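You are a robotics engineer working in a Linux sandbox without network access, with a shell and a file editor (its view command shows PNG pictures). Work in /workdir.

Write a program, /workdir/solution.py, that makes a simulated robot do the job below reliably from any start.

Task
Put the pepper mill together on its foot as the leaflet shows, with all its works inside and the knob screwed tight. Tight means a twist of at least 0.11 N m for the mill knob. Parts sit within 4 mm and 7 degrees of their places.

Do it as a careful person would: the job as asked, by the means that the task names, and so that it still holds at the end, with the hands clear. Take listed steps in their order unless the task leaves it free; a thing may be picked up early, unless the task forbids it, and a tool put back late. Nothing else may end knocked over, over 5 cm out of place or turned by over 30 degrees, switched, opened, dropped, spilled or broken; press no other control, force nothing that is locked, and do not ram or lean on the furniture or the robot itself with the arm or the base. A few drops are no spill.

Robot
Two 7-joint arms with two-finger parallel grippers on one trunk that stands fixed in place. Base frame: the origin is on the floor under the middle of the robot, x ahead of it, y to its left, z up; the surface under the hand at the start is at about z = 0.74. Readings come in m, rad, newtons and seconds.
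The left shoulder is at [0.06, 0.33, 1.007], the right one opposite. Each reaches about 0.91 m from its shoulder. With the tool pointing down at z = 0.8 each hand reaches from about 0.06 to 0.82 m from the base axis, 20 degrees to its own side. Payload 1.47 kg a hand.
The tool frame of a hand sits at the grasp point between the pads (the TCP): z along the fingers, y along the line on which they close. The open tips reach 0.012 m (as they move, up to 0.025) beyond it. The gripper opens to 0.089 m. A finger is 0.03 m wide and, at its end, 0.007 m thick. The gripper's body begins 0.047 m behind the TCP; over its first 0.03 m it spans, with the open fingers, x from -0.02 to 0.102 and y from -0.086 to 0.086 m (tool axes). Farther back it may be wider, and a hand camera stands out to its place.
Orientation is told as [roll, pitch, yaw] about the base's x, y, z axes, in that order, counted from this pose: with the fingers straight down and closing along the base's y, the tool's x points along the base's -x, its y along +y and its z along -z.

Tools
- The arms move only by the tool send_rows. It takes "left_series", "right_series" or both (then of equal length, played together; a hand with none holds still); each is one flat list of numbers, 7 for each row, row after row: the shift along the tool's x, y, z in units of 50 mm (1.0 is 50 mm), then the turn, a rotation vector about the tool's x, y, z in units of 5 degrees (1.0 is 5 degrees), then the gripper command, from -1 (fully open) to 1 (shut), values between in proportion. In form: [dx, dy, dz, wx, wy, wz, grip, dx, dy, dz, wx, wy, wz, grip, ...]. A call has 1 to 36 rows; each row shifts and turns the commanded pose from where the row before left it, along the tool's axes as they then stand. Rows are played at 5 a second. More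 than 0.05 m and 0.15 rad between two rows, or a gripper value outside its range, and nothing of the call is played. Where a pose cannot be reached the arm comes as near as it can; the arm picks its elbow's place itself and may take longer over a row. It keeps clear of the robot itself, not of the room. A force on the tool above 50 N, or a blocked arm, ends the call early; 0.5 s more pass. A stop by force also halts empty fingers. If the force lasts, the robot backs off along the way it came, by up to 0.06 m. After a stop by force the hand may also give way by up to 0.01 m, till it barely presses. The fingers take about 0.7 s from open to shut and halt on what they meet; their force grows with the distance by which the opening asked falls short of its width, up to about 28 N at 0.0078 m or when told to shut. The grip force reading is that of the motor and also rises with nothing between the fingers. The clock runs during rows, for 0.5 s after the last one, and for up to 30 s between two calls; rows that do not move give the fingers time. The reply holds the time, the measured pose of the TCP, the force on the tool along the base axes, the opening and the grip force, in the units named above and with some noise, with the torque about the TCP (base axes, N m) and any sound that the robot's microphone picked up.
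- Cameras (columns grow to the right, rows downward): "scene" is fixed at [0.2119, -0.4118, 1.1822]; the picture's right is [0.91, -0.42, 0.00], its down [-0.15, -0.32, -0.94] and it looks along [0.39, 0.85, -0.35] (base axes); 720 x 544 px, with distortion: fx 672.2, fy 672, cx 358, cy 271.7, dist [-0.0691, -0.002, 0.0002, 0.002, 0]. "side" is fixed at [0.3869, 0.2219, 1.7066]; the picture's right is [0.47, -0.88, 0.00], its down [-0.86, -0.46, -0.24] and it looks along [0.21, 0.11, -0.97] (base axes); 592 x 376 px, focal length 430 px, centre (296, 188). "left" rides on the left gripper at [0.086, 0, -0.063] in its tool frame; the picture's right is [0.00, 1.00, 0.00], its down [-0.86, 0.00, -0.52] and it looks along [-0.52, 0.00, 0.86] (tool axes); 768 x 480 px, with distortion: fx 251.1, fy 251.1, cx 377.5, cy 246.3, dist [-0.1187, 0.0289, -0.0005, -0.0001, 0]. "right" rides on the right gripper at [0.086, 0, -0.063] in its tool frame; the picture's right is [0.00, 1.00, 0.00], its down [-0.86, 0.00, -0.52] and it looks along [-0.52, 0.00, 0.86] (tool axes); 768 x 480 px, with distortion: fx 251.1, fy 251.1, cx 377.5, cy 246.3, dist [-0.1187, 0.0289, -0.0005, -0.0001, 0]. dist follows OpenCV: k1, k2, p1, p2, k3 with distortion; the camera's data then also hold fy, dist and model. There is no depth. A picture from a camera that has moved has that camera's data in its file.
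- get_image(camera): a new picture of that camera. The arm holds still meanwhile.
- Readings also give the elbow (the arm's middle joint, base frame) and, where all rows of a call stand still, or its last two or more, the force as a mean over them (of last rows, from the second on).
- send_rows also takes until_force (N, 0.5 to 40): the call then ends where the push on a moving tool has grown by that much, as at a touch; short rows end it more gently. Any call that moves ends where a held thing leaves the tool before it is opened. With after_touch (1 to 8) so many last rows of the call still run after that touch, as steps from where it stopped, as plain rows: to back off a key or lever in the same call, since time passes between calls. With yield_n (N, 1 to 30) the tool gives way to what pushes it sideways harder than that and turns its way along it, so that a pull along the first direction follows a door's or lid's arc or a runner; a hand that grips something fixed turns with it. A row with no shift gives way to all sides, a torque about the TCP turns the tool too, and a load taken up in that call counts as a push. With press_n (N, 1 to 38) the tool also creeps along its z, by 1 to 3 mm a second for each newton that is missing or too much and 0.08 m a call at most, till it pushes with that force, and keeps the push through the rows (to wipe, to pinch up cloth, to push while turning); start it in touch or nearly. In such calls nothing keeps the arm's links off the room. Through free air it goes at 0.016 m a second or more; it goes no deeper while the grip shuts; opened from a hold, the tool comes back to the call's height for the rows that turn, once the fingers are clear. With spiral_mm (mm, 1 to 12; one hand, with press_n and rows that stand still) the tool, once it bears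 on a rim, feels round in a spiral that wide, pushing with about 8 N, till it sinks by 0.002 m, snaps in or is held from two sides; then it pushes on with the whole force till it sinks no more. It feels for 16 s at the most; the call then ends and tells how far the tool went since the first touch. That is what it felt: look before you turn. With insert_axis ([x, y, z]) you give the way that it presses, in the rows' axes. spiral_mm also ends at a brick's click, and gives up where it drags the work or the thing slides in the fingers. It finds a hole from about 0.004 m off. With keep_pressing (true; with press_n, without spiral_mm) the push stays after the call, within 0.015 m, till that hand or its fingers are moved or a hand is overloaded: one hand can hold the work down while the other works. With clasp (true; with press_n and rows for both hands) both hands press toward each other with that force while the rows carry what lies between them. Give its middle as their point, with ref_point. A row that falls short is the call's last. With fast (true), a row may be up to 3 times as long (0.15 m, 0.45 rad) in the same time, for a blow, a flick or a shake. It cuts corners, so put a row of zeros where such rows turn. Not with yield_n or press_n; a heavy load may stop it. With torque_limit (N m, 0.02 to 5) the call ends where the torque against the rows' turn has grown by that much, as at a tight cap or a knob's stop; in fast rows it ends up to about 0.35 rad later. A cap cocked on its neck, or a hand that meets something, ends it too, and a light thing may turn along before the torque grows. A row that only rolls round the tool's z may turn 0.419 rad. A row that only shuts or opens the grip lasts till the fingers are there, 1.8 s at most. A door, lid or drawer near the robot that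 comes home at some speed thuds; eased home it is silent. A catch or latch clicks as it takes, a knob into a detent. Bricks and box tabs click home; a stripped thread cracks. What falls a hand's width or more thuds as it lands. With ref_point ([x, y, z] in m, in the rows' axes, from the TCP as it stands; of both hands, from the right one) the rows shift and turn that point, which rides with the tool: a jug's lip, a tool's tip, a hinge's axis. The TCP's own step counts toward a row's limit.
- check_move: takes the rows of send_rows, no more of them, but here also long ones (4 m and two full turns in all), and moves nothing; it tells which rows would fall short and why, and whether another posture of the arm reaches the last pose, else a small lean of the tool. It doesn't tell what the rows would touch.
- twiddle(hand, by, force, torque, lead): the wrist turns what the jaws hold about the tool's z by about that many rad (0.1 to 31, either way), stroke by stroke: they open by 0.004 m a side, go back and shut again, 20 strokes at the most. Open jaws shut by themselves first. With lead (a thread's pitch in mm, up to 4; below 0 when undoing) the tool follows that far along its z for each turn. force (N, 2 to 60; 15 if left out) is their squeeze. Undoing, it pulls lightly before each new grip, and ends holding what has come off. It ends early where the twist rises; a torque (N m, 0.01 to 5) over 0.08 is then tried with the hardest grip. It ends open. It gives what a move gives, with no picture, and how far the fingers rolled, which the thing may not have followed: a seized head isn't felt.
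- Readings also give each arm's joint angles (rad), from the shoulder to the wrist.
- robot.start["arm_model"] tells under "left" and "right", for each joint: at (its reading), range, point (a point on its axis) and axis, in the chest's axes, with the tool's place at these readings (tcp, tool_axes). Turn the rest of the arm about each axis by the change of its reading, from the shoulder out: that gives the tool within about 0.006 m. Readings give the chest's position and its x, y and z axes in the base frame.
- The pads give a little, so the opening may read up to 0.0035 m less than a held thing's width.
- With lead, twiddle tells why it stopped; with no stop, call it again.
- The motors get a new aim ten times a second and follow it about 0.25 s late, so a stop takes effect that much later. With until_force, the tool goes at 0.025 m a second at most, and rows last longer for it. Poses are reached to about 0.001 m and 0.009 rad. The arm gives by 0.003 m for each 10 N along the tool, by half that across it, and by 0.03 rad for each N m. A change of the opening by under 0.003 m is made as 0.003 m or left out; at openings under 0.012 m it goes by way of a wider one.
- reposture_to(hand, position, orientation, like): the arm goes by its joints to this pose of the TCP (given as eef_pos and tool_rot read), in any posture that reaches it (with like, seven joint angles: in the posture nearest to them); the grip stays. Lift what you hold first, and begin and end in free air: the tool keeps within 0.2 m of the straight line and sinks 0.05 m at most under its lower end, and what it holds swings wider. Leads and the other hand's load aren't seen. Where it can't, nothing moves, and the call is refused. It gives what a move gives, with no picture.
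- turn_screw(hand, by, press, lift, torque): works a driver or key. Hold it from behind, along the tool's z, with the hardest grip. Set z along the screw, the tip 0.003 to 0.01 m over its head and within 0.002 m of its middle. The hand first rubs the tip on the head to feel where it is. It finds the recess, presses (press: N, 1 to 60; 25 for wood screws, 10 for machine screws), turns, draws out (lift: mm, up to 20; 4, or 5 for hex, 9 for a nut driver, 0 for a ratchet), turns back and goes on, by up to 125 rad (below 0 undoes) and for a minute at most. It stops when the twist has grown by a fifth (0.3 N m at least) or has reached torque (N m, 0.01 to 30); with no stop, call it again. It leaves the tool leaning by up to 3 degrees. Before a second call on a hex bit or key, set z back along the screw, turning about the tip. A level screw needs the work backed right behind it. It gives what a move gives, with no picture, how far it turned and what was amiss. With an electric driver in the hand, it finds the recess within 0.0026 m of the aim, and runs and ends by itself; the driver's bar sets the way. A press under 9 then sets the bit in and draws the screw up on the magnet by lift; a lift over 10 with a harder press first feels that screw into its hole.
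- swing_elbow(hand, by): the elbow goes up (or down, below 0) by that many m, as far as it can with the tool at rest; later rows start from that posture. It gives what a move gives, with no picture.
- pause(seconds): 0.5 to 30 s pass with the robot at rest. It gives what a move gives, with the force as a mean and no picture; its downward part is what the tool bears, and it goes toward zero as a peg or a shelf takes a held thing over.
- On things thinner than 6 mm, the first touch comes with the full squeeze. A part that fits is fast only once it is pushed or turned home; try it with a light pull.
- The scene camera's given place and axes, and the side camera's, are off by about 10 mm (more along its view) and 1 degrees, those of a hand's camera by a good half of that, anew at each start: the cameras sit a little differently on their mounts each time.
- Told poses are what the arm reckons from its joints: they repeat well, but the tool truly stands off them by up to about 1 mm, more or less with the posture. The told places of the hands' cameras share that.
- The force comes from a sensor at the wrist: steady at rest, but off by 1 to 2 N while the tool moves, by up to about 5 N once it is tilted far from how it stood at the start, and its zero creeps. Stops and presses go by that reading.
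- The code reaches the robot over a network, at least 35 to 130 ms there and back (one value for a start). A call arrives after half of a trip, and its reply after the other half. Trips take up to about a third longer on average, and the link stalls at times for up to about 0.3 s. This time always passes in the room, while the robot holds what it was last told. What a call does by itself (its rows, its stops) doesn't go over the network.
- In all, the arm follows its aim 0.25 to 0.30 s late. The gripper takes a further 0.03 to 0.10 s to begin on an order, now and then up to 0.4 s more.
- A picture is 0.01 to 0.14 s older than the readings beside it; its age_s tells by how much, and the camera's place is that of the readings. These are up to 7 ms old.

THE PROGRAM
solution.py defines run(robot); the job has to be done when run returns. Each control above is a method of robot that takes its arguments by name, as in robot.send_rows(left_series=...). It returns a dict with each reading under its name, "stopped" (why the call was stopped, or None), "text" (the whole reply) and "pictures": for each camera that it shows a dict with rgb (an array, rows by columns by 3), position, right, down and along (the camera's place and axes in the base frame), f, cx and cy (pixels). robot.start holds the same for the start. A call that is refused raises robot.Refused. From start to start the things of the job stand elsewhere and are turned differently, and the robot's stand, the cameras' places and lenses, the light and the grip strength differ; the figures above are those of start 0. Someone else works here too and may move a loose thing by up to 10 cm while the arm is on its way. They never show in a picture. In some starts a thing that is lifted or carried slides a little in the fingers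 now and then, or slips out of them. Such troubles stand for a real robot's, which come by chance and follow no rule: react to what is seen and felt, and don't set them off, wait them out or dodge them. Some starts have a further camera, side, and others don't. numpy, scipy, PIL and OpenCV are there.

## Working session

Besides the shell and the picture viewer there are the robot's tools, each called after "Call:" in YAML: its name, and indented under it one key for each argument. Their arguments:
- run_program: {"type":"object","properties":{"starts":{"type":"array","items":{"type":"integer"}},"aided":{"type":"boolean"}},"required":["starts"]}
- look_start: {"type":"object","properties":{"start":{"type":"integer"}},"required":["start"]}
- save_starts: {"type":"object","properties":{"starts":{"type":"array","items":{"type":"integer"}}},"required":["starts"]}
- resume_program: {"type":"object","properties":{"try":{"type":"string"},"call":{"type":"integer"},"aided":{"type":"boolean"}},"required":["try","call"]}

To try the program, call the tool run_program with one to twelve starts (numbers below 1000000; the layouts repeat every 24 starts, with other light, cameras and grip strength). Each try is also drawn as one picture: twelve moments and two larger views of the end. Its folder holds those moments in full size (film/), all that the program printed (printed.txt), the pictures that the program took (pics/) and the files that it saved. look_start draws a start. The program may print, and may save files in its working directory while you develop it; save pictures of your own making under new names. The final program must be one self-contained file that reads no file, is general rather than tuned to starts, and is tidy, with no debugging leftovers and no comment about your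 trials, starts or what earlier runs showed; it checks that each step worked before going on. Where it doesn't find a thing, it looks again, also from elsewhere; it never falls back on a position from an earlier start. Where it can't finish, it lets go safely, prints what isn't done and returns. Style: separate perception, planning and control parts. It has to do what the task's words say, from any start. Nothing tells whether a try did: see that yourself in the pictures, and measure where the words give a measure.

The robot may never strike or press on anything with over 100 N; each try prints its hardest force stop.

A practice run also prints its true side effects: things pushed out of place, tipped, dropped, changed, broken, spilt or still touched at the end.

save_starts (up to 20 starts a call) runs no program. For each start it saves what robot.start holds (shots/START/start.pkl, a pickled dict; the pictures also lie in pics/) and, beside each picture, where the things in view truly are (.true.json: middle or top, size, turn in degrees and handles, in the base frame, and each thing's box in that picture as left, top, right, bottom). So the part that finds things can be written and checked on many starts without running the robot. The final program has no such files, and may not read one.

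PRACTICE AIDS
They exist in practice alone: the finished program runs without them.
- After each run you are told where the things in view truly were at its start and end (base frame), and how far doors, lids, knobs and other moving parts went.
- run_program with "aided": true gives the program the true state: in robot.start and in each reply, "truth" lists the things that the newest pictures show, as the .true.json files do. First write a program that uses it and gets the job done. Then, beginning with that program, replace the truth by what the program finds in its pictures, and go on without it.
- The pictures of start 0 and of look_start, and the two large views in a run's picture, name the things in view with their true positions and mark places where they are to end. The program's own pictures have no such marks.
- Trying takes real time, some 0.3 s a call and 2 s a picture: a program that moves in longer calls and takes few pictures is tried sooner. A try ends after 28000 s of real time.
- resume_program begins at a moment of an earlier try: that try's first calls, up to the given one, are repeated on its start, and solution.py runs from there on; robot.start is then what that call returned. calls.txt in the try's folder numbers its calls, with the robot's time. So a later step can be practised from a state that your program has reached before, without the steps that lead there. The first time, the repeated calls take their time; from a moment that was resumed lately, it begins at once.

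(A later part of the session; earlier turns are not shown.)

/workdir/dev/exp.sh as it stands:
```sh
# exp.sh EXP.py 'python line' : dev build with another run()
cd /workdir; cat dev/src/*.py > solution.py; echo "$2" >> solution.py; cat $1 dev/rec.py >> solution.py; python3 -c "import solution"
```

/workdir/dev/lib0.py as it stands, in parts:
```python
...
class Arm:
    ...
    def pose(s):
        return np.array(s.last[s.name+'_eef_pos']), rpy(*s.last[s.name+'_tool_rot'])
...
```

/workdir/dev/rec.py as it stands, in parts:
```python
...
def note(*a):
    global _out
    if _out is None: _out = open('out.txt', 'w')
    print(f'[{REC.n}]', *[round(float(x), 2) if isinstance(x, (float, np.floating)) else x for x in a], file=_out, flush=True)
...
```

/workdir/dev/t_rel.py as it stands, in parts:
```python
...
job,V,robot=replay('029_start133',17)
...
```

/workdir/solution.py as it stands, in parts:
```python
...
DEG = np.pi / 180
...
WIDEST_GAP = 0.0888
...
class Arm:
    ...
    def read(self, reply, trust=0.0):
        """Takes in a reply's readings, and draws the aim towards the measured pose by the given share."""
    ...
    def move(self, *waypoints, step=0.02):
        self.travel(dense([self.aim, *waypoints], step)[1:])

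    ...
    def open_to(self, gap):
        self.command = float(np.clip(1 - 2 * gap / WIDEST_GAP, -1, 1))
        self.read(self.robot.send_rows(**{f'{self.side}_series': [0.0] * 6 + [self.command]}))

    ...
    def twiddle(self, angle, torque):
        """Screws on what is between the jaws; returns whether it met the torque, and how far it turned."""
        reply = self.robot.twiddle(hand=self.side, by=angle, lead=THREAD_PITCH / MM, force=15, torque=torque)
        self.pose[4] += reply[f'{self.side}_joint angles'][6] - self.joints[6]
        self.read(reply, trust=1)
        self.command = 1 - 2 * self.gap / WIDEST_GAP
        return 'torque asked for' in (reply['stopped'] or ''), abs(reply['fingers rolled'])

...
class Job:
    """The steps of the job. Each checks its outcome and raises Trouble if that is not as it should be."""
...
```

```bash
cd /workdir; cat > dev/exp_twist.py <<'E'
import numpy as np
def run(robot):
    f = open('out.txt', 'w')
    def yaws(r):
        T = {t['name']: t for t in r.get('truth') or []}
        return T.get('mill knob', {}).get('yaw'), T.get('mill foot', {}).get('yaw'), T.get('mill knob', {}).get('centre')
    def say(*a): print(*a, file=f, flush=True)
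    def readings(g, n):
        rs = [robot.send_rows(left_series=[0,0,0,0,0,0,g]) for _ in range(n)]
        return np.array([r['left_wrist_torque'][2] for r in rs]), rs[-1]
    r = robot.start
    say('img', yaws(robot.get_image(camera='left')), 'grip', r['right_gripper_force'], 'q7', r['left_joint angles'][6])
    n = int(np.clip((2.0 - r['left_joint angles'][6]) / 0.131, 1, 33))
    robot.send_rows(left_series=[0,0,0,0,0,-1.5,0.2]*n+[0,0,0,0,0,0,0.2]*2)
    z, r = readings(0.2, 12); zero = z.mean()
    say('zero', round(zero,3), 'sd', round(z.std(),3), z, yaws(r))
    robot.send_rows(left_series=[0,0,0,0,0,0,1])
    z, r = readings(1, 4); say('shut', np.round(z-zero,2), yaws(r), r['left_gripper_force'])
    for i in range(12):
        r0 = robot.send_rows(left_series=[0,0,0,0,0,0.5,1]*4)
        z, r = readings(1, 5)
        say('step', 10*(i+1), round(r0['left_wrist_torque'][2]-zero,2), np.round(z-zero,2), 'mean', round(z.mean()-zero,3), yaws(r), r.get('stopped'), [l for l in r0['text'].split('\n') if 'sound' in l or 'heard' in l])
    robot.send_rows(left_series=[0,0,0,0,0,0,0.2])
    z, r = readings(0.2, 8); say('open', round(z.mean()-zero,3), yaws(r))
    for i in range(HAMMER):
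        r = robot.twiddle(hand='left', by=12, lead=0.05, force=60, torque=1.0)
        say('hammer', r.get('stopped'), r.get('fingers rolled'), yaws(r), [l for l in r['text'].split('\n') if 'sound' in l or 'heard' in l])
HAMMER = 4
E
cp dev/exp_twist.py solution.py
```

```text
(no output)
```

Call:
resume_program:
  try: "031_start208"
  call: 279
  aided: true

```text
start 208: the program ran to its end; ended at 1034 s after 104 calls; force stops 0; side effects: mill foot is still touched; mill band is still touched; mill barrel is still touched; picture: runs/038_start208/film.png
truly, at the start (base frame, m): mill foot middle [0.604, 0.383, 0.827], turned -170.0 degrees; ring burr middle [0.51, 0.137, 0.749], turned 131.0 degrees; mill spring middle [0.643, 0.1, 0.748], turned 14.0 degrees; shaft guide middle [0.678, 0.272, 0.744], turned 66.0 degrees; maple band middle [0.577, 0.262, 0.746], turned 69.0 degrees; mill barrel middle [0.691, 0.179, 0.775], turned -140.0 degrees; mill collar middle [0.562, 0.564, 0.748], turned 144.0 degrees; drive disc middle [0.638, -0.025, 0.744], turned -103.0 degrees; mill head middle [0.705, 0.49, 0.759], turned -44.0 degrees; brass spacer middle [0.72, 0.078, 0.744], turned 122.0 degrees; mill knob middle [0.626, 0.529, 0.75], turned -166.0 degrees; cork collar middle [0.58, -0.118, 0.744], turned -90.0 degrees; clamp knob middle [0.555, -0.21, 0.749], turned -90.0 degrees; tea light holder middle [0.61, 0.667, 0.749], turned -90.0 degrees; rim pad middle [0.73, -0.128, 0.744], turned -90.0 degrees; clamp knob middle [0.555, -0.276, 0.749], turned -90.0 degrees
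truly, at the end (base frame, m): mill foot middle [0.566, 0.178, 0.827], turned 131.0 degrees; maple band middle [0.566, 0.177, 0.776], turned 74.0 degrees; mill barrel middle [0.567, 0.179, 0.817], turned 171.0 degrees; mill collar middle [0.567, 0.179, 0.854], turned 86.0 degrees; mill head middle [0.566, 0.178, 0.881], turned -91.0 degrees; brass spacer middle [0.566, 0.178, 0.904], turned 49.0 degrees; mill knob middle [0.566, 0.178, 0.917], turned 135.0 degrees; cork collar middle [0.58, -0.118, 0.744], turned -90.0 degrees; rim pad middle [0.73, -0.128, 0.744], turned -90.0 degrees; pepper mill leaflet middle [0.871, 0.321, 0.887], turned -91.0 degrees; clamp knob middle [0.555, -0.21, 0.749], turned -90.0 degrees; clamp knob middle [0.555, -0.276, 0.749], turned -90.0 degrees
```

Call:
resume_program:
  try: "029_start126"
  call: 326
  aided: true

```text
start 126: the program ran to its end; ended at 1190 s after 104 calls; force stops 0; side effects: mill foot is still touched; mill band is still touched; mill barrel is still touched; picture: runs/039_start126/film.png
truly, at the start (base frame, m): mill foot middle [0.616, 0.294, 0.827], turned -177.0 degrees; ring burr middle [0.56, 0.211, 0.749], turned -128.0 degrees; mill spring middle [0.687, 0.064, 0.748], turned 73.0 degrees; shaft guide middle [0.722, 0.306, 0.744], turned -143.0 degrees; maple band middle [0.668, 0.435, 0.746], turned 95.0 degrees; mill barrel middle [0.535, 0.096, 0.775], turned -70.0 degrees; mill collar middle [0.512, 0.384, 0.748], turned -56.0 degrees; drive disc middle [0.71, 0.133, 0.744], turned -78.0 degrees; mill head middle [0.711, 0.52, 0.759], turned 3.0 degrees; brass spacer middle [0.717, 0.216, 0.744], turned 4.0 degrees; mill knob middle [0.686, 0.371, 0.75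], turned 162.0 degrees; cork collar middle [0.58, -0.118, 0.744], turned -90.0 degrees; tea light holder middle [0.61, 0.667, 0.749], turned -90.0 degrees; clamp knob middle [0.555, -0.21, 0.749], turned -90.0 degrees
truly, at the end (base frame, m): mill foot middle [0.533, 0.27, 0.827], turned 159.0 degrees; ring burr middle [0.533, 0.269, 0.769], turned -124.0 degrees; mill spring middle [0.533, 0.269, 0.782], turned 143.0 degrees; shaft guide middle [0.533, 0.27, 0.794], turned -114.0 degrees; maple band middle [0.533, 0.269, 0.776], turned 113.0 degrees; mill barrel middle [0.534, 0.269, 0.817], turned -92.0 degrees; mill collar middle [0.534, 0.27, 0.854], turned -51.0 degrees; drive disc middle [0.533, 0.27, 0.866], turned -74.0 degrees; mill head middle [0.533, 0.269, 0.881], turned -52.0 degrees; brass spacer middle [0.533, 0.27, 0.904], turned -44.0 degrees; mill knob middle [0.533, 0.27, 0.917], turned -152.0 degrees; pepper mill leaflet middle [0.883, 0.254, 0.887], turned -90.0 degrees; cork collar middle [0.58, -0.118, 0.744], turned -90.0 degrees; tea light holder middle [0.61, 0.667, 0.749], turned -90.0 degrees; rim pad middle [0.73, -0.128, 0.744], turned -90.0 degrees
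truly, parts that move: gift box inner wall turns from 90 (shut) to 0 (open) degrees: 0 at the start, 0 to 0 on the way, 0 at the end; gift box wall top turns from 90 (shut) to 0 (open) degrees: -0 at the start, -0 to -0 on the way, -0 at the end; gift box front wall turns from 90 (shut) to 0 (open) degrees: -0 at the start, -0 to -0 on the way, -0 at the end
```

```bash
cd /workdir; cp /tmp/sol_final.py solution.py; cat runs/038_start208/out.txt; echo; cat runs/039_start126/out.txt
```

```text
img (173.0, 134.0, [0.565, 0.179, 0.918]) grip 27.2 q7 -1.571
zero 0.002 sd 0.004 [0.   0.   0.01 0.   0.   0.01 0.   0.   0.   0.   0.01 0.  ] (173.0, 134.0, [0.565, 0.178, 0.918])
shut [-0.03 -0.02  0.04  0.02] (173.0, 133.0, [0.565, 0.178, 0.918]) 27.8
step 10 0.14 [0.09 0.08 0.04 0.09 0.06] mean 0.069 (164.0, 133.0, [0.565, 0.178, 0.918]) None []
step 20 0.18 [0.17 0.11 0.11 0.08 0.06] mean 0.104 (158.0, 133.0, [0.565, 0.178, 0.918]) None []
step 30 0.1 [0.07 0.05 0.05 0.02 0.05] mean 0.046 (158.0, 133.0, [0.565, 0.178, 0.918]) None []
step 40 0.19 [0.14 0.1  0.09 0.08 0.07] mean 0.094 (157.0, 133.0, [0.564, 0.179, 0.918]) None []
step 50 0.14 [0.09 0.1  0.11 0.04 0.1 ] mean 0.085 (157.0, 133.0, [0.565, 0.179, 0.918]) None []
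step 60 0.16 [0.1  0.08 0.05 0.07 0.05] mean 0.067 (156.0, 133.0, [0.565, 0.18, 0.918]) None []
step 70 0.13 [0.04 0.07 0.07 0.1  0.06] mean 0.066 (156.0, 133.0, [0.564, 0.18, 0.918]) None []
step 80 0.14 [0.12 0.07 0.02 0.05 0.05] mean 0.06 (156.0, 133.0, [0.565, 0.179, 0.918]) None []
step 90 0.13 [0.1  0.1  0.08 0.07 0.04] mean 0.076 (155.0, 133.0, [0.564, 0.18, 0.918]) None []
step 100 0.15 [0.1  0.07 0.07 0.05 0.07] mean 0.07 (155.0, 133.0, [0.565, 0.18, 0.918]) None []
step 110 0.12 [0.11 0.09 0.09 0.07 0.07] mean 0.084 (154.0, 133.0, [0.565, 0.18, 0.918]) None []
step 120 0.15 [0.12 0.09 0.09 0.05 0.1 ] mean 0.088 (154.0, 133.0, [0.565, 0.18, 0.918]) None []
open 0.012 (154.0, 133.0, [0.565, 0.179, 0.918])
hammer None 12.008 (144.0, 132.0, [0.566, 0.178, 0.918]) []
hammer None 12.008 (140.0, 132.0, [0.566, 0.178, 0.918]) []
hammer None 12.008 (137.0, 131.0, [0.566, 0.178, 0.918]) []
hammer None 12.008 (135.0, 131.0, [0.566, 0.178, 0.917]) []

img (-116.0, 161.0, [0.533, 0.269, 0.918]) grip 18.7 q7 -0.25
zero 0.001 sd 0.003 [0.01 0.   0.   0.   0.   0.   0.   0.   0.   0.   0.   0.  ] (-116.0, 161.0, [0.533, 0.27, 0.918])
shut [ 0.06 -0.04  0.04 -0.04] (-116.0, 161.0, [0.533, 0.27, 0.918]) 20.2
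step 10 0.09 [0.08 0.08 0.01 0.08 0.04] mean 0.057 (-117.0, 161.0, [0.533, 0.27, 0.918]) None []
step 20 0.12 [0.02 0.1  0.05 0.01 0.08] mean 0.051 (-117.0, 161.0, [0.533, 0.27, 0.918]) None []
step 30 0.07 [ 0.02  0.04  0.04 -0.01 -0.  ] mean 0.017 (-117.0, 161.0, [0.534, 0.269, 0.918]) None []
step 40 0.1 [ 0.07  0.08  0.06 -0.01  0.01] mean 0.041 (-118.0, 161.0, [0.534, 0.27, 0.918]) None []
step 50 0.08 [ 0.06  0.02  0.05  0.03 -0.03] mean 0.025 (-118.0, 161.0, [0.534, 0.27, 0.918]) None []
step 60 0.1 [ 0.04  0.06  0.03 -0.    0.01] mean 0.027 (-119.0, 161.0, [0.533, 0.27, 0.918]) None []
step 70 0.08 [ 0.08  0.01 -0.02 -0.01  0.04] mean 0.019 (-119.0, 161.0, [0.533, 0.269, 0.918]) None []
step 80 0.09 [ 0.06  0.03 -0.01  0.07 -0.02] mean 0.025 (-119.0, 161.0, [0.533, 0.269, 0.918]) None []
step 90 0.11 [0.08 0.05 0.06 0.05 0.04] mean 0.055 (-120.0, 161.0, [0.533, 0.269, 0.918]) None []
step 100 0.08 [ 0.08  0.04  0.05  0.04 -0.  ] mean 0.041 (-120.0, 161.0, [0.533, 0.269, 0.918]) None []
step 110 0.1 [0.08 0.09 0.05 0.03 0.04] mean 0.057 (-120.0, 161.0, [0.533, 0.269, 0.918]) None []
step 120 0.08 [0.08 0.06 0.04 0.02 0.03] mean 0.045 (-120.0, 161.0, [0.533, 0.269, 0.918]) None []
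open -0.001 (-120.0, 161.0, [0.533, 0.269, 0.918])
hammer None 12.008 (-128.0, 160.0, [0.533, 0.27, 0.918]) []
hammer None 12.008 (-133.0, 160.0, [0.533, 0.27, 0.918]) []
hammer None 12.008 (-136.0, 159.0, [0.533, 0.27, 0.918]) []
hammer None 12.008 (-152.0, 159.0, [0.533, 0.27, 0.917]) []
```

```bash
cd /workdir; cat > dev/exp_curve.py <<'E'

def _screw_home(self):
    robot, hand = REC, self.hand
    state = dict(last=None, total=0.0)
    def rel(r):
        T = {t['name']: t for t in r.get('truth') or []}
        a = T['mill foot']['yaw'] - T['mill knob']['yaw']
        if state['last'] is not None: state['total'] += (a - state['last'] + 150) % 360 - 150
        state['last'] = a
        return round(state['total'])
    def tw(by, torque, force=15):
        r = robot.twiddle(hand='left', by=by, lead=1.0, force=force, torque=torque)
        hand.pose[4] += r['left_joint angles'][6] - hand.joints[6]
        hand.read(r, trust=1); hand.command = 1 - 2 * hand.gap / WIDEST_GAP
        note('TW', by, torque, force, (r['stopped'] or '-')[-34:], r['fingers rolled'], 'angle', rel(r), np.array(r['left_eef_pos']) * 1e3, [l for l in r['text'].split('\n') if 'sound' in l or 'heard' in l])
        return 'torque asked' in (r['stopped'] or ''), r['fingers rolled']
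    done = tw(14, 0.09)[1]
    tw(28.5 - done, 0.09)
    hand.open_to(0.036)
    hand.move(hand.aim + [0, 0, 0, 0, 2.5 - hand.joints[6]])
    state['total'] = 0.0
    zero = np.mean([robot.send_rows(left_series=[0,0,0,0,0,0,hand.command])['left_wrist_torque'][2] for _ in range(3)])
    hand.open_to(0)
    curve, turned = [], 0
    while hand.joints[6] > -2.5:
        step = 5 if turned > 90 else 15
        r = robot.send_rows(left_series=[0,0,step/360/50/2,0,0,step/10,1]*2)
        turned += step
        hand.pose[4] -= step * DEG
        hand.read(r, trust=1)
        curve.append((turned, rel(r), round(r['left_wrist_torque'][2] - zero, 2)))
        if len(curve) > 3 and (curve[-1][0] - curve[-4][0]) - (curve[-1][1] - curve[-4][1]) > 6 and np.mean([c[2] for c in curve[-4:]]) > 0.06: break
    note('grip', r['left_gripper_force'], 'CURVE', ' '.join(f'{a}:{b}:{c:.2f}' for a, b, c in curve[-22:]))
    hand.move(hand.aim + [0, 0, 0, 0, 110 * DEG])
    note('backed', rel(robot.last))
    hand.open_to(0.036)
    for _ in range(3):
        if tw(31, 0.13)[0]: break
    tw(31, 0.13)
    for _ in range(3): tw(10, 0.3, 60)
    tw(3, 0.14)
    tw(3, 0.14)
Job.screw_home = _screw_home
E
sh dev/exp.sh dev/exp_curve.py ""; tail -c 300 solution.py | head -3
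```

```text
ambda s, *a: note('TROUBLE', *a))
_run = run
def run(robot):
```

Call:
run_program:
  starts: [126,131,125,141,209,208,123,143]
  aided: true

```text
start 126: the program ran to its end; ended at 1199 s after 441 calls; force stops 0; side effects: none; picture: runs/040_start126/film.png
truly, at the start (base frame, m): mill foot middle [0.616, 0.294, 0.827], turned -177.0 degrees; ring burr middle [0.56, 0.211, 0.749], turned -128.0 degrees; mill spring middle [0.687, 0.064, 0.748], turned 73.0 degrees; shaft guide middle [0.722, 0.306, 0.744], turned -143.0 degrees; maple band middle [0.668, 0.435, 0.746], turned 95.0 degrees; mill barrel middle [0.535, 0.096, 0.775], turned -70.0 degrees; mill collar middle [0.512, 0.384, 0.748], turned -56.0 degrees; drive disc middle [0.71, 0.133, 0.744], turned -78.0 degrees; mill head middle [0.711, 0.52, 0.759], turned 3.0 degrees; brass spacer middle [0.717, 0.216, 0.744], turned 4.0 degrees; mill knob middle [0.686, 0.371, 0.75], turned 162.0 degrees; cork collar middle [0.58, -0.118, 0.744], turned -90.0 degrees; tea light holder middle [0.61, 0.667, 0.749], turned -90.0 degrees; clamp knob middle [0.555, -0.21, 0.749], turned -90.0 degrees
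truly, at the end (base frame, m): mill foot middle [0.53, 0.269, 0.827], turned 158.0 degrees; ring burr middle [0.53, 0.269, 0.769], turned -130.0 degrees; mill spring middle [0.531, 0.269, 0.782], turned 147.0 degrees; shaft guide middle [0.53, 0.269, 0.794], turned -119.0 degrees; maple band middle [0.53, 0.268, 0.776], turned 118.0 degrees; mill barrel middle [0.53, 0.27, 0.817], turned -82.0 degrees; mill collar middle [0.53, 0.27, 0.854], turned -51.0 degrees; drive disc middle [0.53, 0.27, 0.866], turned -81.0 degrees; mill head middle [0.53, 0.27, 0.881], turned 58.0 degrees; brass spacer middle [0.531, 0.269, 0.904], turned -25.0 degrees; mill knob middle [0.53, 0.269, 0.918], turned -133.0 degrees; pepper mill leaflet middle [0.883, 0.254, 0.887], turned -90.0 degrees; small tenoned bowl middle [0.595, -0.731, 0.77], turned -90.0 degrees
truly, parts that move: gift box inner wall turns from 90 (shut) to 0 (open) degrees: 0 at the start, 0 to 0 on the way, 0 at the end; gift box wall top turns from 90 (shut) to 0 (open) degrees: -0 at the start, -0 to -0 on the way, -0 at the end; gift box front wall turns from 90 (shut) to 0 (open) degrees: -0 at the start, -0 to -0 on the way, -0 at the end; gift box left front ear turns from 90 (shut) to 0 (open) degrees: -0 at the start, -0 to -0 on the way, -0 at the end
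Setback: what the left hand held has slipped out of it.
Setback: what the left hand held has slipped out of it.

start 131: the program ran to its end; ended at 1075 s after 383 calls; force stops 0; side effects: none; picture: runs/040_start131/film.png
truly, at the start (base frame, m): mill foot middle [0.524, 0.301, 0.827], turned -38.0 degrees; ring burr middle [0.513, 0.425, 0.749], turned -122.0 degrees; mill spring middle [0.597, 0.009, 0.748], turned -179.0 degrees; shaft guide middle [0.738, 0.299, 0.744], turned 168.0 degrees; maple band middle [0.58, 0.558, 0.746], turned 29.0 degrees; mill barrel middle [0.666, 0.308, 0.775], turned 0.0 degrees; mill collar middle [0.696, 0.1, 0.748], turned -73.0 degrees; drive disc middle [0.605, 0.201, 0.744], turned -110.0 degrees; mill head middle [0.648, 0.451, 0.759], turned 79.0 degrees; brass spacer middle [0.745, 0.248, 0.744], turned 70.0 degrees; mill knob middle [0.755, 0.474, 0.75], turned -171.0 degrees; cork collar middle [0.58, -0.118, 0.744], turned -90.0 degrees; clamp knob middle [0.555, -0.21, 0.749], turned -90.0 degrees
truly, at the end (base frame, m): mill foot middle [0.526, 0.275, 0.827], turned -42.0 degrees; ring burr middle [0.525, 0.275, 0.769], turned -136.0 degrees; mill spring middle [0.525, 0.275, 0.782], turned -155.0 degrees; shaft guide middle [0.525, 0.275, 0.794], turned 164.0 degrees; maple band middle [0.526, 0.275, 0.776], turned -21.0 degrees; mill barrel middle [0.526, 0.275, 0.817], turned -44.0 degrees; mill collar middle [0.526, 0.275, 0.854], turned -139.0 degrees; drive disc middle [0.526, 0.275, 0.866], turned -144.0 degrees; mill head middle [0.526, 0.275, 0.881], turned 90.0 degrees; brass spacer middle [0.526, 0.275, 0.904], turned 0.0 degrees; mill knob middle [0.526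, 0.275, 0.918], turned -64.0 degrees; pepper mill leaflet middle [0.863, 0.207, 0.887], turned -91.0 degrees; small tenoned bowl middle [0.595, -0.731, 0.77], turned -90.0 degrees
truly, parts that move: gift box inner wall turns from 90 (shut) to 0 (open) degrees: 0 at the start, 0 to 0 on the way, 0 at the end; gift box wall top turns from 90 (shut) to 0 (open) degrees: -0 at the start, -0 to -0 on the way, -0 at the end; gift box left front ear turns from 90 (shut) to 0 (open) degrees: -0 at the start, -0 to -0 on the way, -0 at the end
Setback: the drive disc is not where it was.

start 125: the program ran to its end; ended at 903 s after 390 calls; force stops 0; side effects: none; picture: runs/040_start125/film.png
truly, at the start (base frame, m): mill foot middle [0.582, 0.415, 0.827], turned -51.0 degrees; ring burr middle [0.59, 0.242, 0.749], turned -8.0 degrees; mill spring middle [0.625, 0.015, 0.748], turned -149.0 degrees; shaft guide middle [0.684, 0.269, 0.744], turned 131.0 degrees; maple band middle [0.703, 0.526, 0.746], turned 139.0 degrees; mill barrel middle [0.635, 0.124, 0.775], turned 21.0 degrees; mill collar middle [0.712, 0.418, 0.748], turned 109.0 degrees; drive disc middle [0.526, 0.162, 0.744], turned 148.0 degrees; mill head middle [0.569, 0.507, 0.759], turned -173.0 degrees; brass spacer middle [0.611, 0.328, 0.744], turned -176.0 degrees; mill knob middle [0.797, 0.501, 0.75], turned 159.0 degrees; cork collar middle [0.58, -0.068, 0.744], turned -90.0 degrees; clamp knob middle [0.555, -0.16, 0.749], turned -90.0 degrees
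truly, at the end (base frame, m): mill foot middle [0.53, 0.273, 0.827], turned -97.0 degrees; ring burr middle [0.53, 0.272, 0.769], turned -12.0 degrees; mill spring middle [0.53, 0.272, 0.782], turned -94.0 degrees; shaft guide middle [0.53, 0.274, 0.794], turned 85.0 degrees; maple band middle [0.53, 0.272, 0.776], turned 104.0 degrees; mill barrel middle [0.53, 0.274, 0.817], turned 24.0 degrees; mill collar middle [0.53, 0.275, 0.854], turned 56.0 degrees; drive disc middle [0.53, 0.273, 0.866], turned 151.0 degrees; mill head middle [0.53, 0.274, 0.881], turned 179.0 degrees; brass spacer middle [0.529, 0.274, 0.904], turned -173.0 degrees; mill knob middle [0.797, 0.501, 0.75], turned 159.0 degrees; small tenoned bowl middle [0.595, -0.681, 0.77], turned -90.0 degrees; tea light holder middle [0.61, 0.717, 0.749], turned -90.0 degrees
truly, parts that move: gift box inner wall turns from 90 (shut) to 0 (open) degrees: 0 at the start, 0 to 0 on the way, 0 at the end; gift box wall top turns from 90 (shut) to 0 (open) degrees: -0 at the start, -0 to -0 on the way, -0 at the end; gift box left front ear turns from 90 (shut) to 0 (open) degrees: -0 at the start, -0 to -0 on the way, -0 at the end; gift box front wall turns from 90 (shut) to 0 (open) degrees: -0 at the start, -0 to -0 on the way, -0 at the end
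Setback: the head is not where it was.
Setback: the hand cannot get at the knob.
Setback: the hand cannot get at the knob.
Setback: the hand cannot get at the knob.
Setback: the hand cannot get at the knob.
Setback: the hand cannot get at the knob.
Setback: the hand cannot get at the knob.
Setback: the hand cannot get at the knob.
Not done: the knob is not fitted, the knob is not tight.

start 141: the program ran to its end; ended at 987 s after 349 calls; force stops 0; side effects: none; picture: runs/040_start141/film.png
truly, at the start (base frame, m): mill foot middle [0.708, 0.398, 0.827], turned -68.0 degrees; ring burr middle [0.673, 0.552, 0.749], turned 105.0 degrees; mill spring middle [0.498, 0.351, 0.748], turned 167.0 degrees; shaft guide middle [0.554, 0.232, 0.744], turned 101.0 degrees; maple band middle [0.569, 0.372, 0.746], turned -173.0 degrees; mill barrel middle [0.609, 0.066, 0.775], turned 162.0 degrees; mill collar middle [0.64, 0.191, 0.748], turned -29.0 degrees; drive disc middle [0.644, 0.325, 0.744], turned -173.0 degrees; mill head middle [0.608, 0.471, 0.759], turned 59.0 degrees; brass spacer middle [0.72, 0.243, 0.744], turned -73.0 degrees; mill knob middle [0.775, 0.277, 0.75], turned -92.0 degrees; cork collar middle [0.58, -0.118, 0.744], turned -90.0 degrees; tea light holder middle [0.61, 0.667, 0.749], turned -90.0 degrees; clamp knob middle [0.555, -0.21, 0.749], turned -90.0 degrees
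truly, at the end (base frame, m): mill foot middle [0.524, 0.137, 0.827], turned -67.0 degrees; ring burr middle [0.524, 0.137, 0.769], turned 31.0 degrees; shaft guide middle [0.525, 0.138, 0.794], turned 100.0 degrees; maple band middle [0.524, 0.137, 0.776], turned 98.0 degrees; mill barrel middle [0.525, 0.138, 0.817], turned 114.0 degrees; mill collar middle [0.525, 0.137, 0.854], turned -60.0 degrees; drive disc middle [0.524, 0.137, 0.866], turned 142.0 degrees; mill head middle [0.524, 0.137, 0.881], turned -51.0 degrees; brass spacer middle [0.524, 0.137, 0.904], turned -153.0 degrees; mill knob middle [0.524, 0.137, 0.918], turned -86.0 degrees; cork collar middle [0.58, -0.118, 0.744], turned -90.0 degrees; small tenoned bowl middle [0.595, -0.731, 0.77], turned -90.0 degrees; pepper mill leaflet middle [0.882, 0.292, 0.887], turned -90.0 degrees; rim pad middle [0.73, -0.128, 0.744], turned -90.0 degrees; clamp knob middle [0.555, -0.21, 0.749], turned -90.0 degrees
truly, parts that move: gift box inner wall turns from 90 (shut) to 0 (open) degrees: 0 at the start, 0 to 0 on the way, 0 at the end; gift box wall top turns from 90 (shut) to 0 (open) degrees: -0 at the start, -0 to -0 on the way, -0 at the end; gift box front wall turns from 90 (shut) to 0 (open) degrees: -0 at the start, -0 to -0 on the way, -0 at the end

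start 209: the program ran to its end; ended at 1050 s after 356 calls; force stops 0; side effects: none; picture: runs/040_start209/film.png
truly, at the start (base frame, m): mill foot middle [0.614, 0.149, 0.827], turned 174.0 degrees; ring burr middle [0.701, 0.261, 0.749], turned 81.0 degrees; mill spring middle [0.541, 0.254, 0.748], turned -37.0 degrees; shaft guide middle [0.582, 0.023, 0.744], turned -108.0 degrees; maple band middle [0.616, 0.232, 0.746], turned -80.0 degrees; mill barrel middle [0.727, 0.137, 0.775], turned -168.0 degrees; mill collar middle [0.638, 0.54, 0.748], turned 38.0 degrees; drive disc middle [0.81, 0.036, 0.744], turned -21.0 degrees; mill head middle [0.727, 0.353, 0.759], turned 49.0 degrees; brass spacer middle [0.604, 0.073, 0.744], turned -87.0 degrees; mill knob middle [0.605, 0.397, 0.75], turned -78.0 degrees; cork collar middle [0.58, -0.118, 0.744], turned -90.0 degrees; clamp knob middle [0.555, -0.21, 0.749], turned -90.0 degrees; clamp knob middle [0.555, -0.276, 0.749], turned -90.0 degrees; rim pad middle [0.73, -0.128, 0.744], turned -90.0 degrees; tea light holder middle [0.61, 0.667, 0.749], turned -90.0 degrees
truly, at the end (base frame, m): mill foot middle [0.531, 0.194, 0.827], turned 142.0 degrees; ring burr middle [0.531, 0.193, 0.769], turned 57.0 degrees; mill spring middle [0.532, 0.194, 0.782], turned -48.0 degrees; shaft guide middle [0.53, 0.194, 0.794], turned -158.0 degrees; maple band middle [0.531, 0.193, 0.776], turned -130.0 degrees; mill barrel middle [0.53, 0.195, 0.817], turned 128.0 degrees; mill collar middle [0.53, 0.195, 0.854], turned -13.0 degrees; drive disc middle [0.531, 0.194, 0.866], turned 8.0 degrees; mill head middle [0.53, 0.194, 0.881], turned 36.0 degrees; brass spacer middle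 [0.531, 0.194, 0.904], turned -103.0 degrees; mill knob middle [0.531, 0.194, 0.918], turned -91.0 degrees; pepper mill leaflet middle [0.883, 0.292, 0.887], turned -90.0 degrees; small tenoned bowl middle [0.595, -0.731, 0.77], turned -90.0 degrees; cork collar middle [0.58, -0.118, 0.744], turned -90.0 degrees
truly, parts that move: gift box inner wall turns from 90 (shut) to 0 (open) degrees: 0 at the start, 0 to 0 on the way, 0 at the end; gift box wall top turns from 90 (shut) to 0 (open) degrees: -0 at the start, -0 to -0 on the way, -0 at the end; gift box front wall turns from 90 (shut) to 0 (open) degrees: -0 at the start, -0 to -0 on the way, -0 at the end

start 208: the program ran to its end; ended at 1041 s after 363 calls; force stops 0; side effects: none; picture: runs/040_start208/film.png
truly, at the start (base frame, m): mill foot middle [0.604, 0.383, 0.827], turned -170.0 degrees; ring burr middle [0.51, 0.137, 0.749], turned 131.0 degrees; mill spring middle [0.643, 0.1, 0.748], turned 14.0 degrees; shaft guide middle [0.678, 0.272, 0.744], turned 66.0 degrees; maple band middle [0.577, 0.262, 0.746], turned 69.0 degrees; mill barrel middle [0.691, 0.179, 0.775], turned -140.0 degrees; mill collar middle [0.562, 0.564, 0.748], turned 144.0 degrees; drive disc middle [0.638, -0.025, 0.744], turned -103.0 degrees; mill head middle [0.705, 0.49, 0.759], turned -44.0 degrees; brass spacer middle [0.72, 0.078, 0.744], turned 122.0 degrees; mill knob middle [0.626, 0.529, 0.75], turned -166.0 degrees; cork collar middle [0.58, -0.118, 0.744], turned -90.0 degrees; clamp knob middle [0.555, -0.21, 0.749], turned -90.0 degrees; tea light holder middle [0.61, 0.667, 0.749], turned -90.0 degrees; rim pad middle [0.73, -0.128, 0.744], turned -90.0 degrees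; clamp knob middle [0.555, -0.276, 0.749], turned -90.0 degrees
truly, at the end (base frame, m): mill foot middle [0.567, 0.18, 0.827], turned 143.0 degrees; ring burr middle [0.567, 0.179, 0.769], turned 143.0 degrees; mill spring middle [0.567, 0.181, 0.782], turned 34.0 degrees; shaft guide middle [0.568, 0.18, 0.794], turned 20.0 degrees; maple band middle [0.567, 0.179, 0.776], turned 75.0 degrees; mill barrel middle [0.568, 0.181, 0.817], turned -178.0 degrees; mill collar middle [0.569, 0.181, 0.854], turned 97.0 degrees; drive disc middle [0.568, 0.18, 0.866], turned -93.0 degrees; mill head middle [0.568, 0.181, 0.881], turned -80.0 degrees; brass spacer middle [0.568, 0.181, 0.904], turned 121.0 degrees; mill knob middle [0.567, 0.18, 0.918], turned 128.0 degrees; pepper mill leaflet middle [0.871, 0.321, 0.887], turned -91.0 degrees; cork collar middle [0.58, -0.118, 0.744], turned -90.0 degrees; small tenoned bowl middle [0.595, -0.731, 0.77], turned -90.0 degrees; rim pad middle [0.73, -0.128, 0.744], turned -90.0 degrees
truly, parts that move: gift box inner wall turns from 90 (shut) to 0 (open) degrees: 0 at the start, 0 to 0 on the way, 0 at the end; gift box wall top turns from 90 (shut) to 0 (open) degrees: -0 at the start, -0 to -0 on the way, -0 at the end; gift box left front ear turns from 90 (shut) to 0 (open) degrees: -0 at the start, -0 to -0 on the way, -0 at the end; gift box front wall turns from 90 (shut) to 0 (open) degrees: -0 at the start, -0 to -0 on the way, -0 at the end
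Setback: the maple band is not where it was.

start 123: the program ran to its end; ended at 1186 s after 412 calls; force stops 0; side effects: none; picture: runs/040_start123/film.png
truly, at the start (base frame, m): mill foot middle [0.619, 0.532, 0.827], turned 48.0 degrees; ring burr middle [0.761, 0.402, 0.749], turned -41.0 degrees; mill spring middle [0.717, 0.183, 0.748], turned 108.0 degrees; shaft guide middle [0.741, 0.01, 0.744], turned -142.0 degrees; maple band middle [0.543, 0.322, 0.746], turned -81.0 degrees; mill barrel middle [0.699, 0.101, 0.775], turned 153.0 degrees; mill collar middle [0.646, 0.405, 0.748], turned 142.0 degrees; drive disc middle [0.547, 0.048, 0.744], turned 76.0 degrees; mill head middle [0.639, 0.195, 0.759], turned -118.0 degrees; brass spacer middle [0.675, -0.021, 0.744], turned -13.0 degrees; mill knob middle [0.717, 0.317, 0.75], turned 95.0 degrees; cork collar middle [0.58, -0.118, 0.744], turned -90.0 degrees; clamp knob middle [0.555, -0.21, 0.749], turned -90.0 degrees; clamp knob middle [0.555, -0.276, 0.749], turned -90.0 degrees; rim pad middle [0.73, -0.128, 0.744], turned -90.0 degrees
truly, at the end (base frame, m): mill foot middle [0.533, 0.235, 0.827], turned 34.0 degrees; ring burr middle [0.533, 0.235, 0.769], turned 149.0 degrees; mill spring middle [0.533, 0.235, 0.782], turned 14.0 degrees; shaft guide middle [0.533, 0.234, 0.794], turned -91.0 degrees; maple band middle [0.533, 0.234, 0.776], turned -116.0 degrees; mill barrel middle [0.533, 0.235, 0.817], turned 56.0 degrees; mill collar middle [0.534, 0.235, 0.854], turned 49.0 degrees; drive disc middle [0.532, 0.235, 0.866], turned 79.0 degrees; mill head middle [0.532, 0.234, 0.881], turned -131.0 degrees; brass spacer middle [0.533, 0.234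, 0.904], turned -38.0 degrees; mill knob middle [0.533, 0.235, 0.918], turned 114.0 degrees; pepper mill leaflet middle [0.883, 0.224, 0.887], turned -91.0 degrees; small tenoned bowl middle [0.595, -0.731, 0.77], turned -90.0 degrees; cork collar middle [0.58, -0.118, 0.744], turned -90.0 degrees
truly, parts that move: gift box inner wall turns from 90 (shut) to 0 (open) degrees: 0 at the start, 0 to 0 on the way, 0 at the end; gift box wall top turns from 90 (shut) to 0 (open) degrees: -0 at the start, -0 to -0 on the way, -0 at the end; gift box front wall turns from 90 (shut) to 0 (open) degrees: -0 at the start, -0 to -0 on the way, -0 at the end; gift box right front ear turns from 90 (shut) to 0 (open) degrees: -0 at the start, -0 to -0 on the way, -0 at the end
Setback: the ring burr is not where it was.

start 143: the program ran to its end; ended at 1261 s after 475 calls; force stops 0; side effects: none; picture: runs/040_start143/film.png
truly, at the start (base frame, m): mill foot middle [0.672, 0.026, 0.827], turned -22.0 degrees; ring burr middle [0.676, 0.39, 0.749], turned 29.0 degrees; mill spring middle [0.66, 0.483, 0.748], turned -54.0 degrees; shaft guide middle [0.532, 0.065, 0.744], turned -57.0 degrees; maple band middle [0.59, 0.503, 0.746], turned 45.0 degrees; mill barrel middle [0.601, 0.326, 0.775], turned 92.0 degrees; mill collar middle [0.562, 0.241, 0.748], turned 82.0 degrees; drive disc middle [0.696, 0.268, 0.744], turned -79.0 degrees; mill head middle [0.753, 0.556, 0.759], turned -91.0 degrees; brass spacer middle [0.615, 0.166, 0.744], turned 63.0 degrees; mill knob middle [0.772, 0.274, 0.75], turned -71.0 degrees; cork collar middle [0.58, -0.118, 0.744], turned -90.0 degrees; clamp knob middle [0.555, -0.21, 0.749], turned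 -90.0 degrees
truly, at the end (base frame, m): mill foot middle [0.522, 0.165, 0.827], turned -55.0 degrees; ring burr middle [0.522, 0.165, 0.769], turned 72.0 degrees; mill spring middle [0.522, 0.166, 0.782], turned -152.0 degrees; shaft guide middle [0.522, 0.166, 0.794], turned -50.0 degrees; maple band middle [0.522, 0.165, 0.776], turned -38.0 degrees; mill barrel middle [0.522, 0.166, 0.817], turned 77.0 degrees; mill collar middle [0.522, 0.167, 0.854], turned 57.0 degrees; drive disc middle [0.522, 0.166, 0.866], turned -119.0 degrees; mill head middle [0.522, 0.165, 0.881], turned -48.0 degrees; brass spacer middle [0.521, 0.165, 0.904], turned 41.0 degrees; mill knob middle [0.522, 0.165, 0.918], turned -109.0 degrees; cork collar middle [0.58, -0.118, 0.744], turned -90.0 degrees; small tenoned bowl middle [0.595, -0.731, 0.77], turned -90.0 degrees; pepper mill leaflet middle [0.882, 0.292, 0.887], turned -90.0 degrees; rim pad middle [0.73, -0.128, 0.744], turned -90.0 degrees
truly, parts that move: gift box inner wall turns from 90 (shut) to 0 (open) degrees: 0 at the start, 0 to 0 on the way, 0 at the end; gift box wall top turns from 90 (shut) to 0 (open) degrees: -0 at the start, -0 to -0 on the way, -0 at the end; gift box left front ear turns from 90 (shut) to 0 (open) degrees: -0 at the start, -0 to -0 on the way, -0 at the end; gift box right front ear turns from 90 (shut) to 0 (open) degrees: -0 at the start, -0 to -0 on the way, -0 at the end
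Setback: the foot is not where it was.
Setback: what the left hand held has slipped out of it.
```

```bash
cd /workdir; cp /tmp/sol_final.py solution.py; for d in runs/040_*; do echo == $d; grep -E "TW |CURVE|backed|Traceback|Error" $d/out.txt | cut -c1-330; done
```

```text
== runs/040_start123
[345] TW 14 0.09 15 - 14.0 angle 0 [533.1 234.1 939.9] []
[346] TW 14.5 0.09 15 - 14.5 angle 112 [533.1 235.3 938.4] []
[397] grip 27.7 CURVE 185:185:0.01 190:190:0.00 195:195:0.02 200:200:0.01 205:205:0.02 210:209:0.03 215:214:0.00 220:219:0.05 225:224:0.03 230:229:0.06 235:234:0.03 240:239:0.06 245:244:0.08 250:249:0.11 255:254:0.08 260:257:0.09 265:262:0.13 270:267:0.14 275:270:0.16 280:275:0.17 285:277:0.17 290:278:0.16
[398] backed 177
[400] TW 31 0.13 15 wrist rose to the torque asked for 1.4 angle 278 [533.5 234.7 938.3] []
[401] TW 31 0.13 15 wrist rose to the torque asked for 0.02 angle 278 [533.2 234.3 938.7] []
[402] TW 10 0.3 60 - 10.0 angle 295 [533.7 234.6 939.3] []
[403] TW 10 0.3 60 - 10.0 angle 293 [533.6 235.2 939. ] []
[404] TW 10 0.3 60 - 10.0 angle 297 [533.5 235.  939.2] []
[405] TW 3 0.14 15 wrist rose to the torque asked for 0.02 angle 297 [533.3 235.1 939.5] []
[406] TW 3 0.14 15 wrist rose to the torque asked for 0.02 angle 297 [532.8 234.9 939.5] []
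== runs/040_start125
== runs/040_start126
[387] TW 14 0.09 15 - 14.0 angle 0 [529.8 269.2 939. ] []
[388] TW 14.5 0.09 15 - 14.5 angle 111 [530.1 268.2 936.7] []
[426] grip 20.2 CURVE 120:120:0.03 125:125:0.02 130:130:0.02 135:135:0.02 140:140:0.01 145:145:0.02 150:150:0.03 155:155:0.01 160:160:0.01 165:165:0.00 170:170:0.02 175:175:0.00 180:180:0.03 185:185:0.04 190:189:0.02 195:194:0.05 200:199:0.05 205:204:0.05 210:210:0.07 215:213:0.09 220:213:0.08 225:216:0.09
[427] backed 107
[429] TW 31 0.13 15 wrist rose to the torque asked for 4.22 angle 239 [530.1 268.8 936.3] []
[430] TW 31 0.13 15 wrist rose to the torque asked for 0.75 angle 239 [530.5 268.6 936.1] []
[431] TW 10 0.3 60 - 10.0 angle 243 [530.7 269.2 934.1] []
[432] TW 10 0.3 60 - 10.0 angle 245 [531.  270.3 932.9] []
[433] TW 10 0.3 60 - 10.0 angle 248 [530.6 270.9 931.5] []
[434] TW 3 0.14 15 wrist rose to the torque asked for 0.02 angle 248 [530.5 270.6 931. ] []
[435] TW 3 0.14 15 - 3.0 angle 249 [530.6 269.9 930.6] []
== runs/040_start131
[327] TW 14 0.09 15 - 14.0 angle 0 [525.4 275.4 939.7] []
[328] TW 14.5 0.09 15 - 14.5 angle 112 [525.8 275.2 937.5] []
[368] grip 20.9 CURVE 130:130:0.03 135:135:0.01 140:140:0.02 145:145:0.03 150:150:0.00 155:155:-0.01 160:160:0.02 165:165:0.01 170:170:0.01 175:175:0.01 180:180:0.04 185:185:0.04 190:190:0.06 195:194:0.04 200:200:0.07 205:204:0.08 210:210:0.11 215:214:0.05 220:219:0.13 225:224:0.15 230:226:0.12 235:226:0.11
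[369] backed 117
[371] TW 31 0.13 15 wrist rose to the torque asked for 1.43 angle 225 [525.6 275.2 937.1] []
[372] TW 31 0.13 15 wrist rose to the torque asked for 0.02 angle 229 [525.7 275.2 937.2] []
[373] TW 10 0.3 60 - 10.0 angle 246 [525.9 275.4 936.4] []
[374] TW 10 0.3 60 - 10.0 angle 249 [525.5 274.9 935.4] []
[375] TW 10 0.3 60 - 10.0 angle 251 [525.4 275.  933.6] []
[376] TW 3 0.14 15 wrist rose to the torque asked for 0.02 angle 252 [525.3 275.  933.6] []
[377] TW 3 0.14 15 wrist rose to the torque asked for 0.02 angle 251 [525.2 275.  933.6] []
== runs/040_start141
[294] TW 14 0.09 15 - 14.0 angle 0 [525.3 138.  938.9] []
[295] TW 14.5 0.09 15 - 14.5 angle 112 [525.5 138.4 937.4] []
[334] grip 21.8 CURVE 125:125:0.03 130:130:0.02 135:135:0.02 140:140:-0.00 145:145:0.01 150:150:-0.01 155:155:0.02 160:160:-0.00 165:165:0.01 170:170:-0.00 175:175:0.04 180:180:0.02 185:185:0.04 190:190:0.02 195:195:0.04 200:199:0.06 205:204:0.06 210:209:0.08 215:214:0.08 220:218:0.08 225:220:0.08 230:222:0.09
[335] backed 113
[337] TW 31 0.13 15 wrist rose to the torque asked for 1.92 angle 237 [525.1 137.1 936.6] []
[338] TW 31 0.13 15 wrist rose to the torque asked for 0.04 angle 242 [525.1 136.8 936.7] []
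[339] TW 10 0.3 60 - 10.0 angle 255 [525.8 136.3 936.8] []
[340] TW 10 0.3 60 - 10.0 angle 258 [525.1 138.  936.2] []
[341] TW 10 0.3 60 - 10.0 angle 261 [524.6 137.9 936.1] []
[342] TW 3 0.14 15 wrist rose to the torque asked for 0.04 angle 260 [524.3 138.1 935.1] []
[343] TW 3 0.14 15 wrist rose to the torque asked for 0.04 angle 261 [524.1 138.2 934.8] []
== runs/040_start143
[416] TW 14 0.09 15 - 14.0 angle 0 [521.4 166.2 941.6] []
[417] TW 14.5 0.09 15 - 14.5 angle 111 [521.4 167.4 940. ] []
[460] grip 26.1 CURVE 145:145:0.03 150:149:0.04 155:155:0.02 160:160:0.02 165:165:0.02 170:169:0.03 175:175:0.02 180:180:0.02 185:185:0.04 190:189:0.02 195:194:0.06 200:199:0.06 205:204:0.10 210:209:0.11 215:214:0.12 220:219:0.10 225:223:0.16 230:227:0.16 235:232:0.15 240:233:0.14 245:236:0.15 250:238:0.15
[461] backed 129
[463] TW 31 0.13 15 wrist rose to the torque asked for 1.1 angle 225 [521.9 166.7 939.6] []
[464] TW 31 0.13 15 wrist rose to the torque asked for 0.02 angle 232 [521.8 166.8 939.6] []
[465] TW 10 0.3 60 - 10.0 angle 255 [522.3 166.1 939. ] []
[466] TW 10 0.3 60 - 10.0 angle 258 [522.7 166.  939.2] []
[467] TW 10 0.3 60 - 10.0 angle 262 [521.9 165.8 938.6] []
[468] TW 3 0.14 15 wrist rose to the torque asked for 0.02 angle 262 [521.9 165.6 938.7] []
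[469] TW 3 0.14 15 wrist rose to the torque asked for 0.02 angle 262 [521.8 165.4 938.7] []
== runs/040_start208
[304] TW 14 0.09 15 - 14.0 angle 0 [567.4 181.  940. ] []
[305] TW 14.5 0.09 15 - 14.5 angle 109 [566.7 180.9 938.9] []
[348] grip 28.3 CURVE 145:146:0.02 150:151:0.01 155:156:0.01 160:161:0.01 165:166:0.03 170:171:0.01 175:176:0.04 180:181:0.03 185:186:0.04 190:191:0.04 195:196:0.07 200:201:0.07 205:206:0.07 210:211:0.11 215:216:0.08 220:221:0.10 225:225:0.13 230:229:0.14 235:234:0.17 240:237:0.17 245:238:0.12 250:239:0.05
[349] backed 130
[351] TW 31 0.13 15 wrist rose to the torque asked for 1.12 angle 224 [566.5 179.2 939. ] []
[352] TW 31 0.13 15 wrist rose to the torque asked for 0.04 angle 230 [566.5 179.6 939.2] []
[353] TW 10 0.3 60 - 10.0 angle 254 [567.2 180.3 938.7] []
[354] TW 10 0.3 60 - 10.0 angle 258 [566.7 179.9 939.1] []
[355] TW 10 0.3 60 - 10.0 angle 261 [566.2 179.9 938.1] []
[356] TW 3 0.14 15 wrist rose to the torque asked for 0.04 angle 261 [566.2 180.7 938.7] []
[357] TW 3 0.14 15 wrist rose to the torque asked for 0.04 angle 261 [565.9 180.8 939. ] []
== runs/040_start209
[298] TW 14 0.09 15 - 14.0 angle 0 [531.4 194.1 937.9] []
[299] TW 14.5 0.09 15 - 14.5 angle 112 [532.2 194.1 935.2] []
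[341] grip 19.9 CURVE 140:140:0.02 145:145:0.02 150:150:0.03 155:155:-0.01 160:160:0.01 165:165:0.01 170:170:0.03 175:175:0.03 180:180:0.03 185:185:0.03 190:190:0.03 195:195:0.01 200:200:0.05 205:205:0.05 210:210:0.05 215:214:0.05 220:219:0.07 225:223:0.08 230:228:0.11 235:233:0.09 240:234:0.09 245:234:0.09
[342] backed 126
[344] TW 31 0.13 15 wrist rose to the torque asked for 2.09 angle 247 [533.3 194.3 935.1] []
[345] TW 31 0.13 15 wrist rose to the torque asked for 3.79 angle 244 [531.9 194.1 934.6] []
[346] TW 10 0.3 60 - 10.0 angle 253 [531.6 193.5 932.9] []
[347] TW 10 0.3 60 - 10.0 angle 256 [532.4 194.4 931.6] []
[348] TW 10 0.3 60 - 10.0 angle 268 [533.2 193.6 930.4] []
[349] TW 3 0.14 15 wrist rose to the torque asked for 0.54 angle 268 [533.  193.2 930.3] []
[350] TW 3 0.14 15 wrist rose to the torque asked for 0.02 angle 268 [532.6 193.1 930.3] []
```

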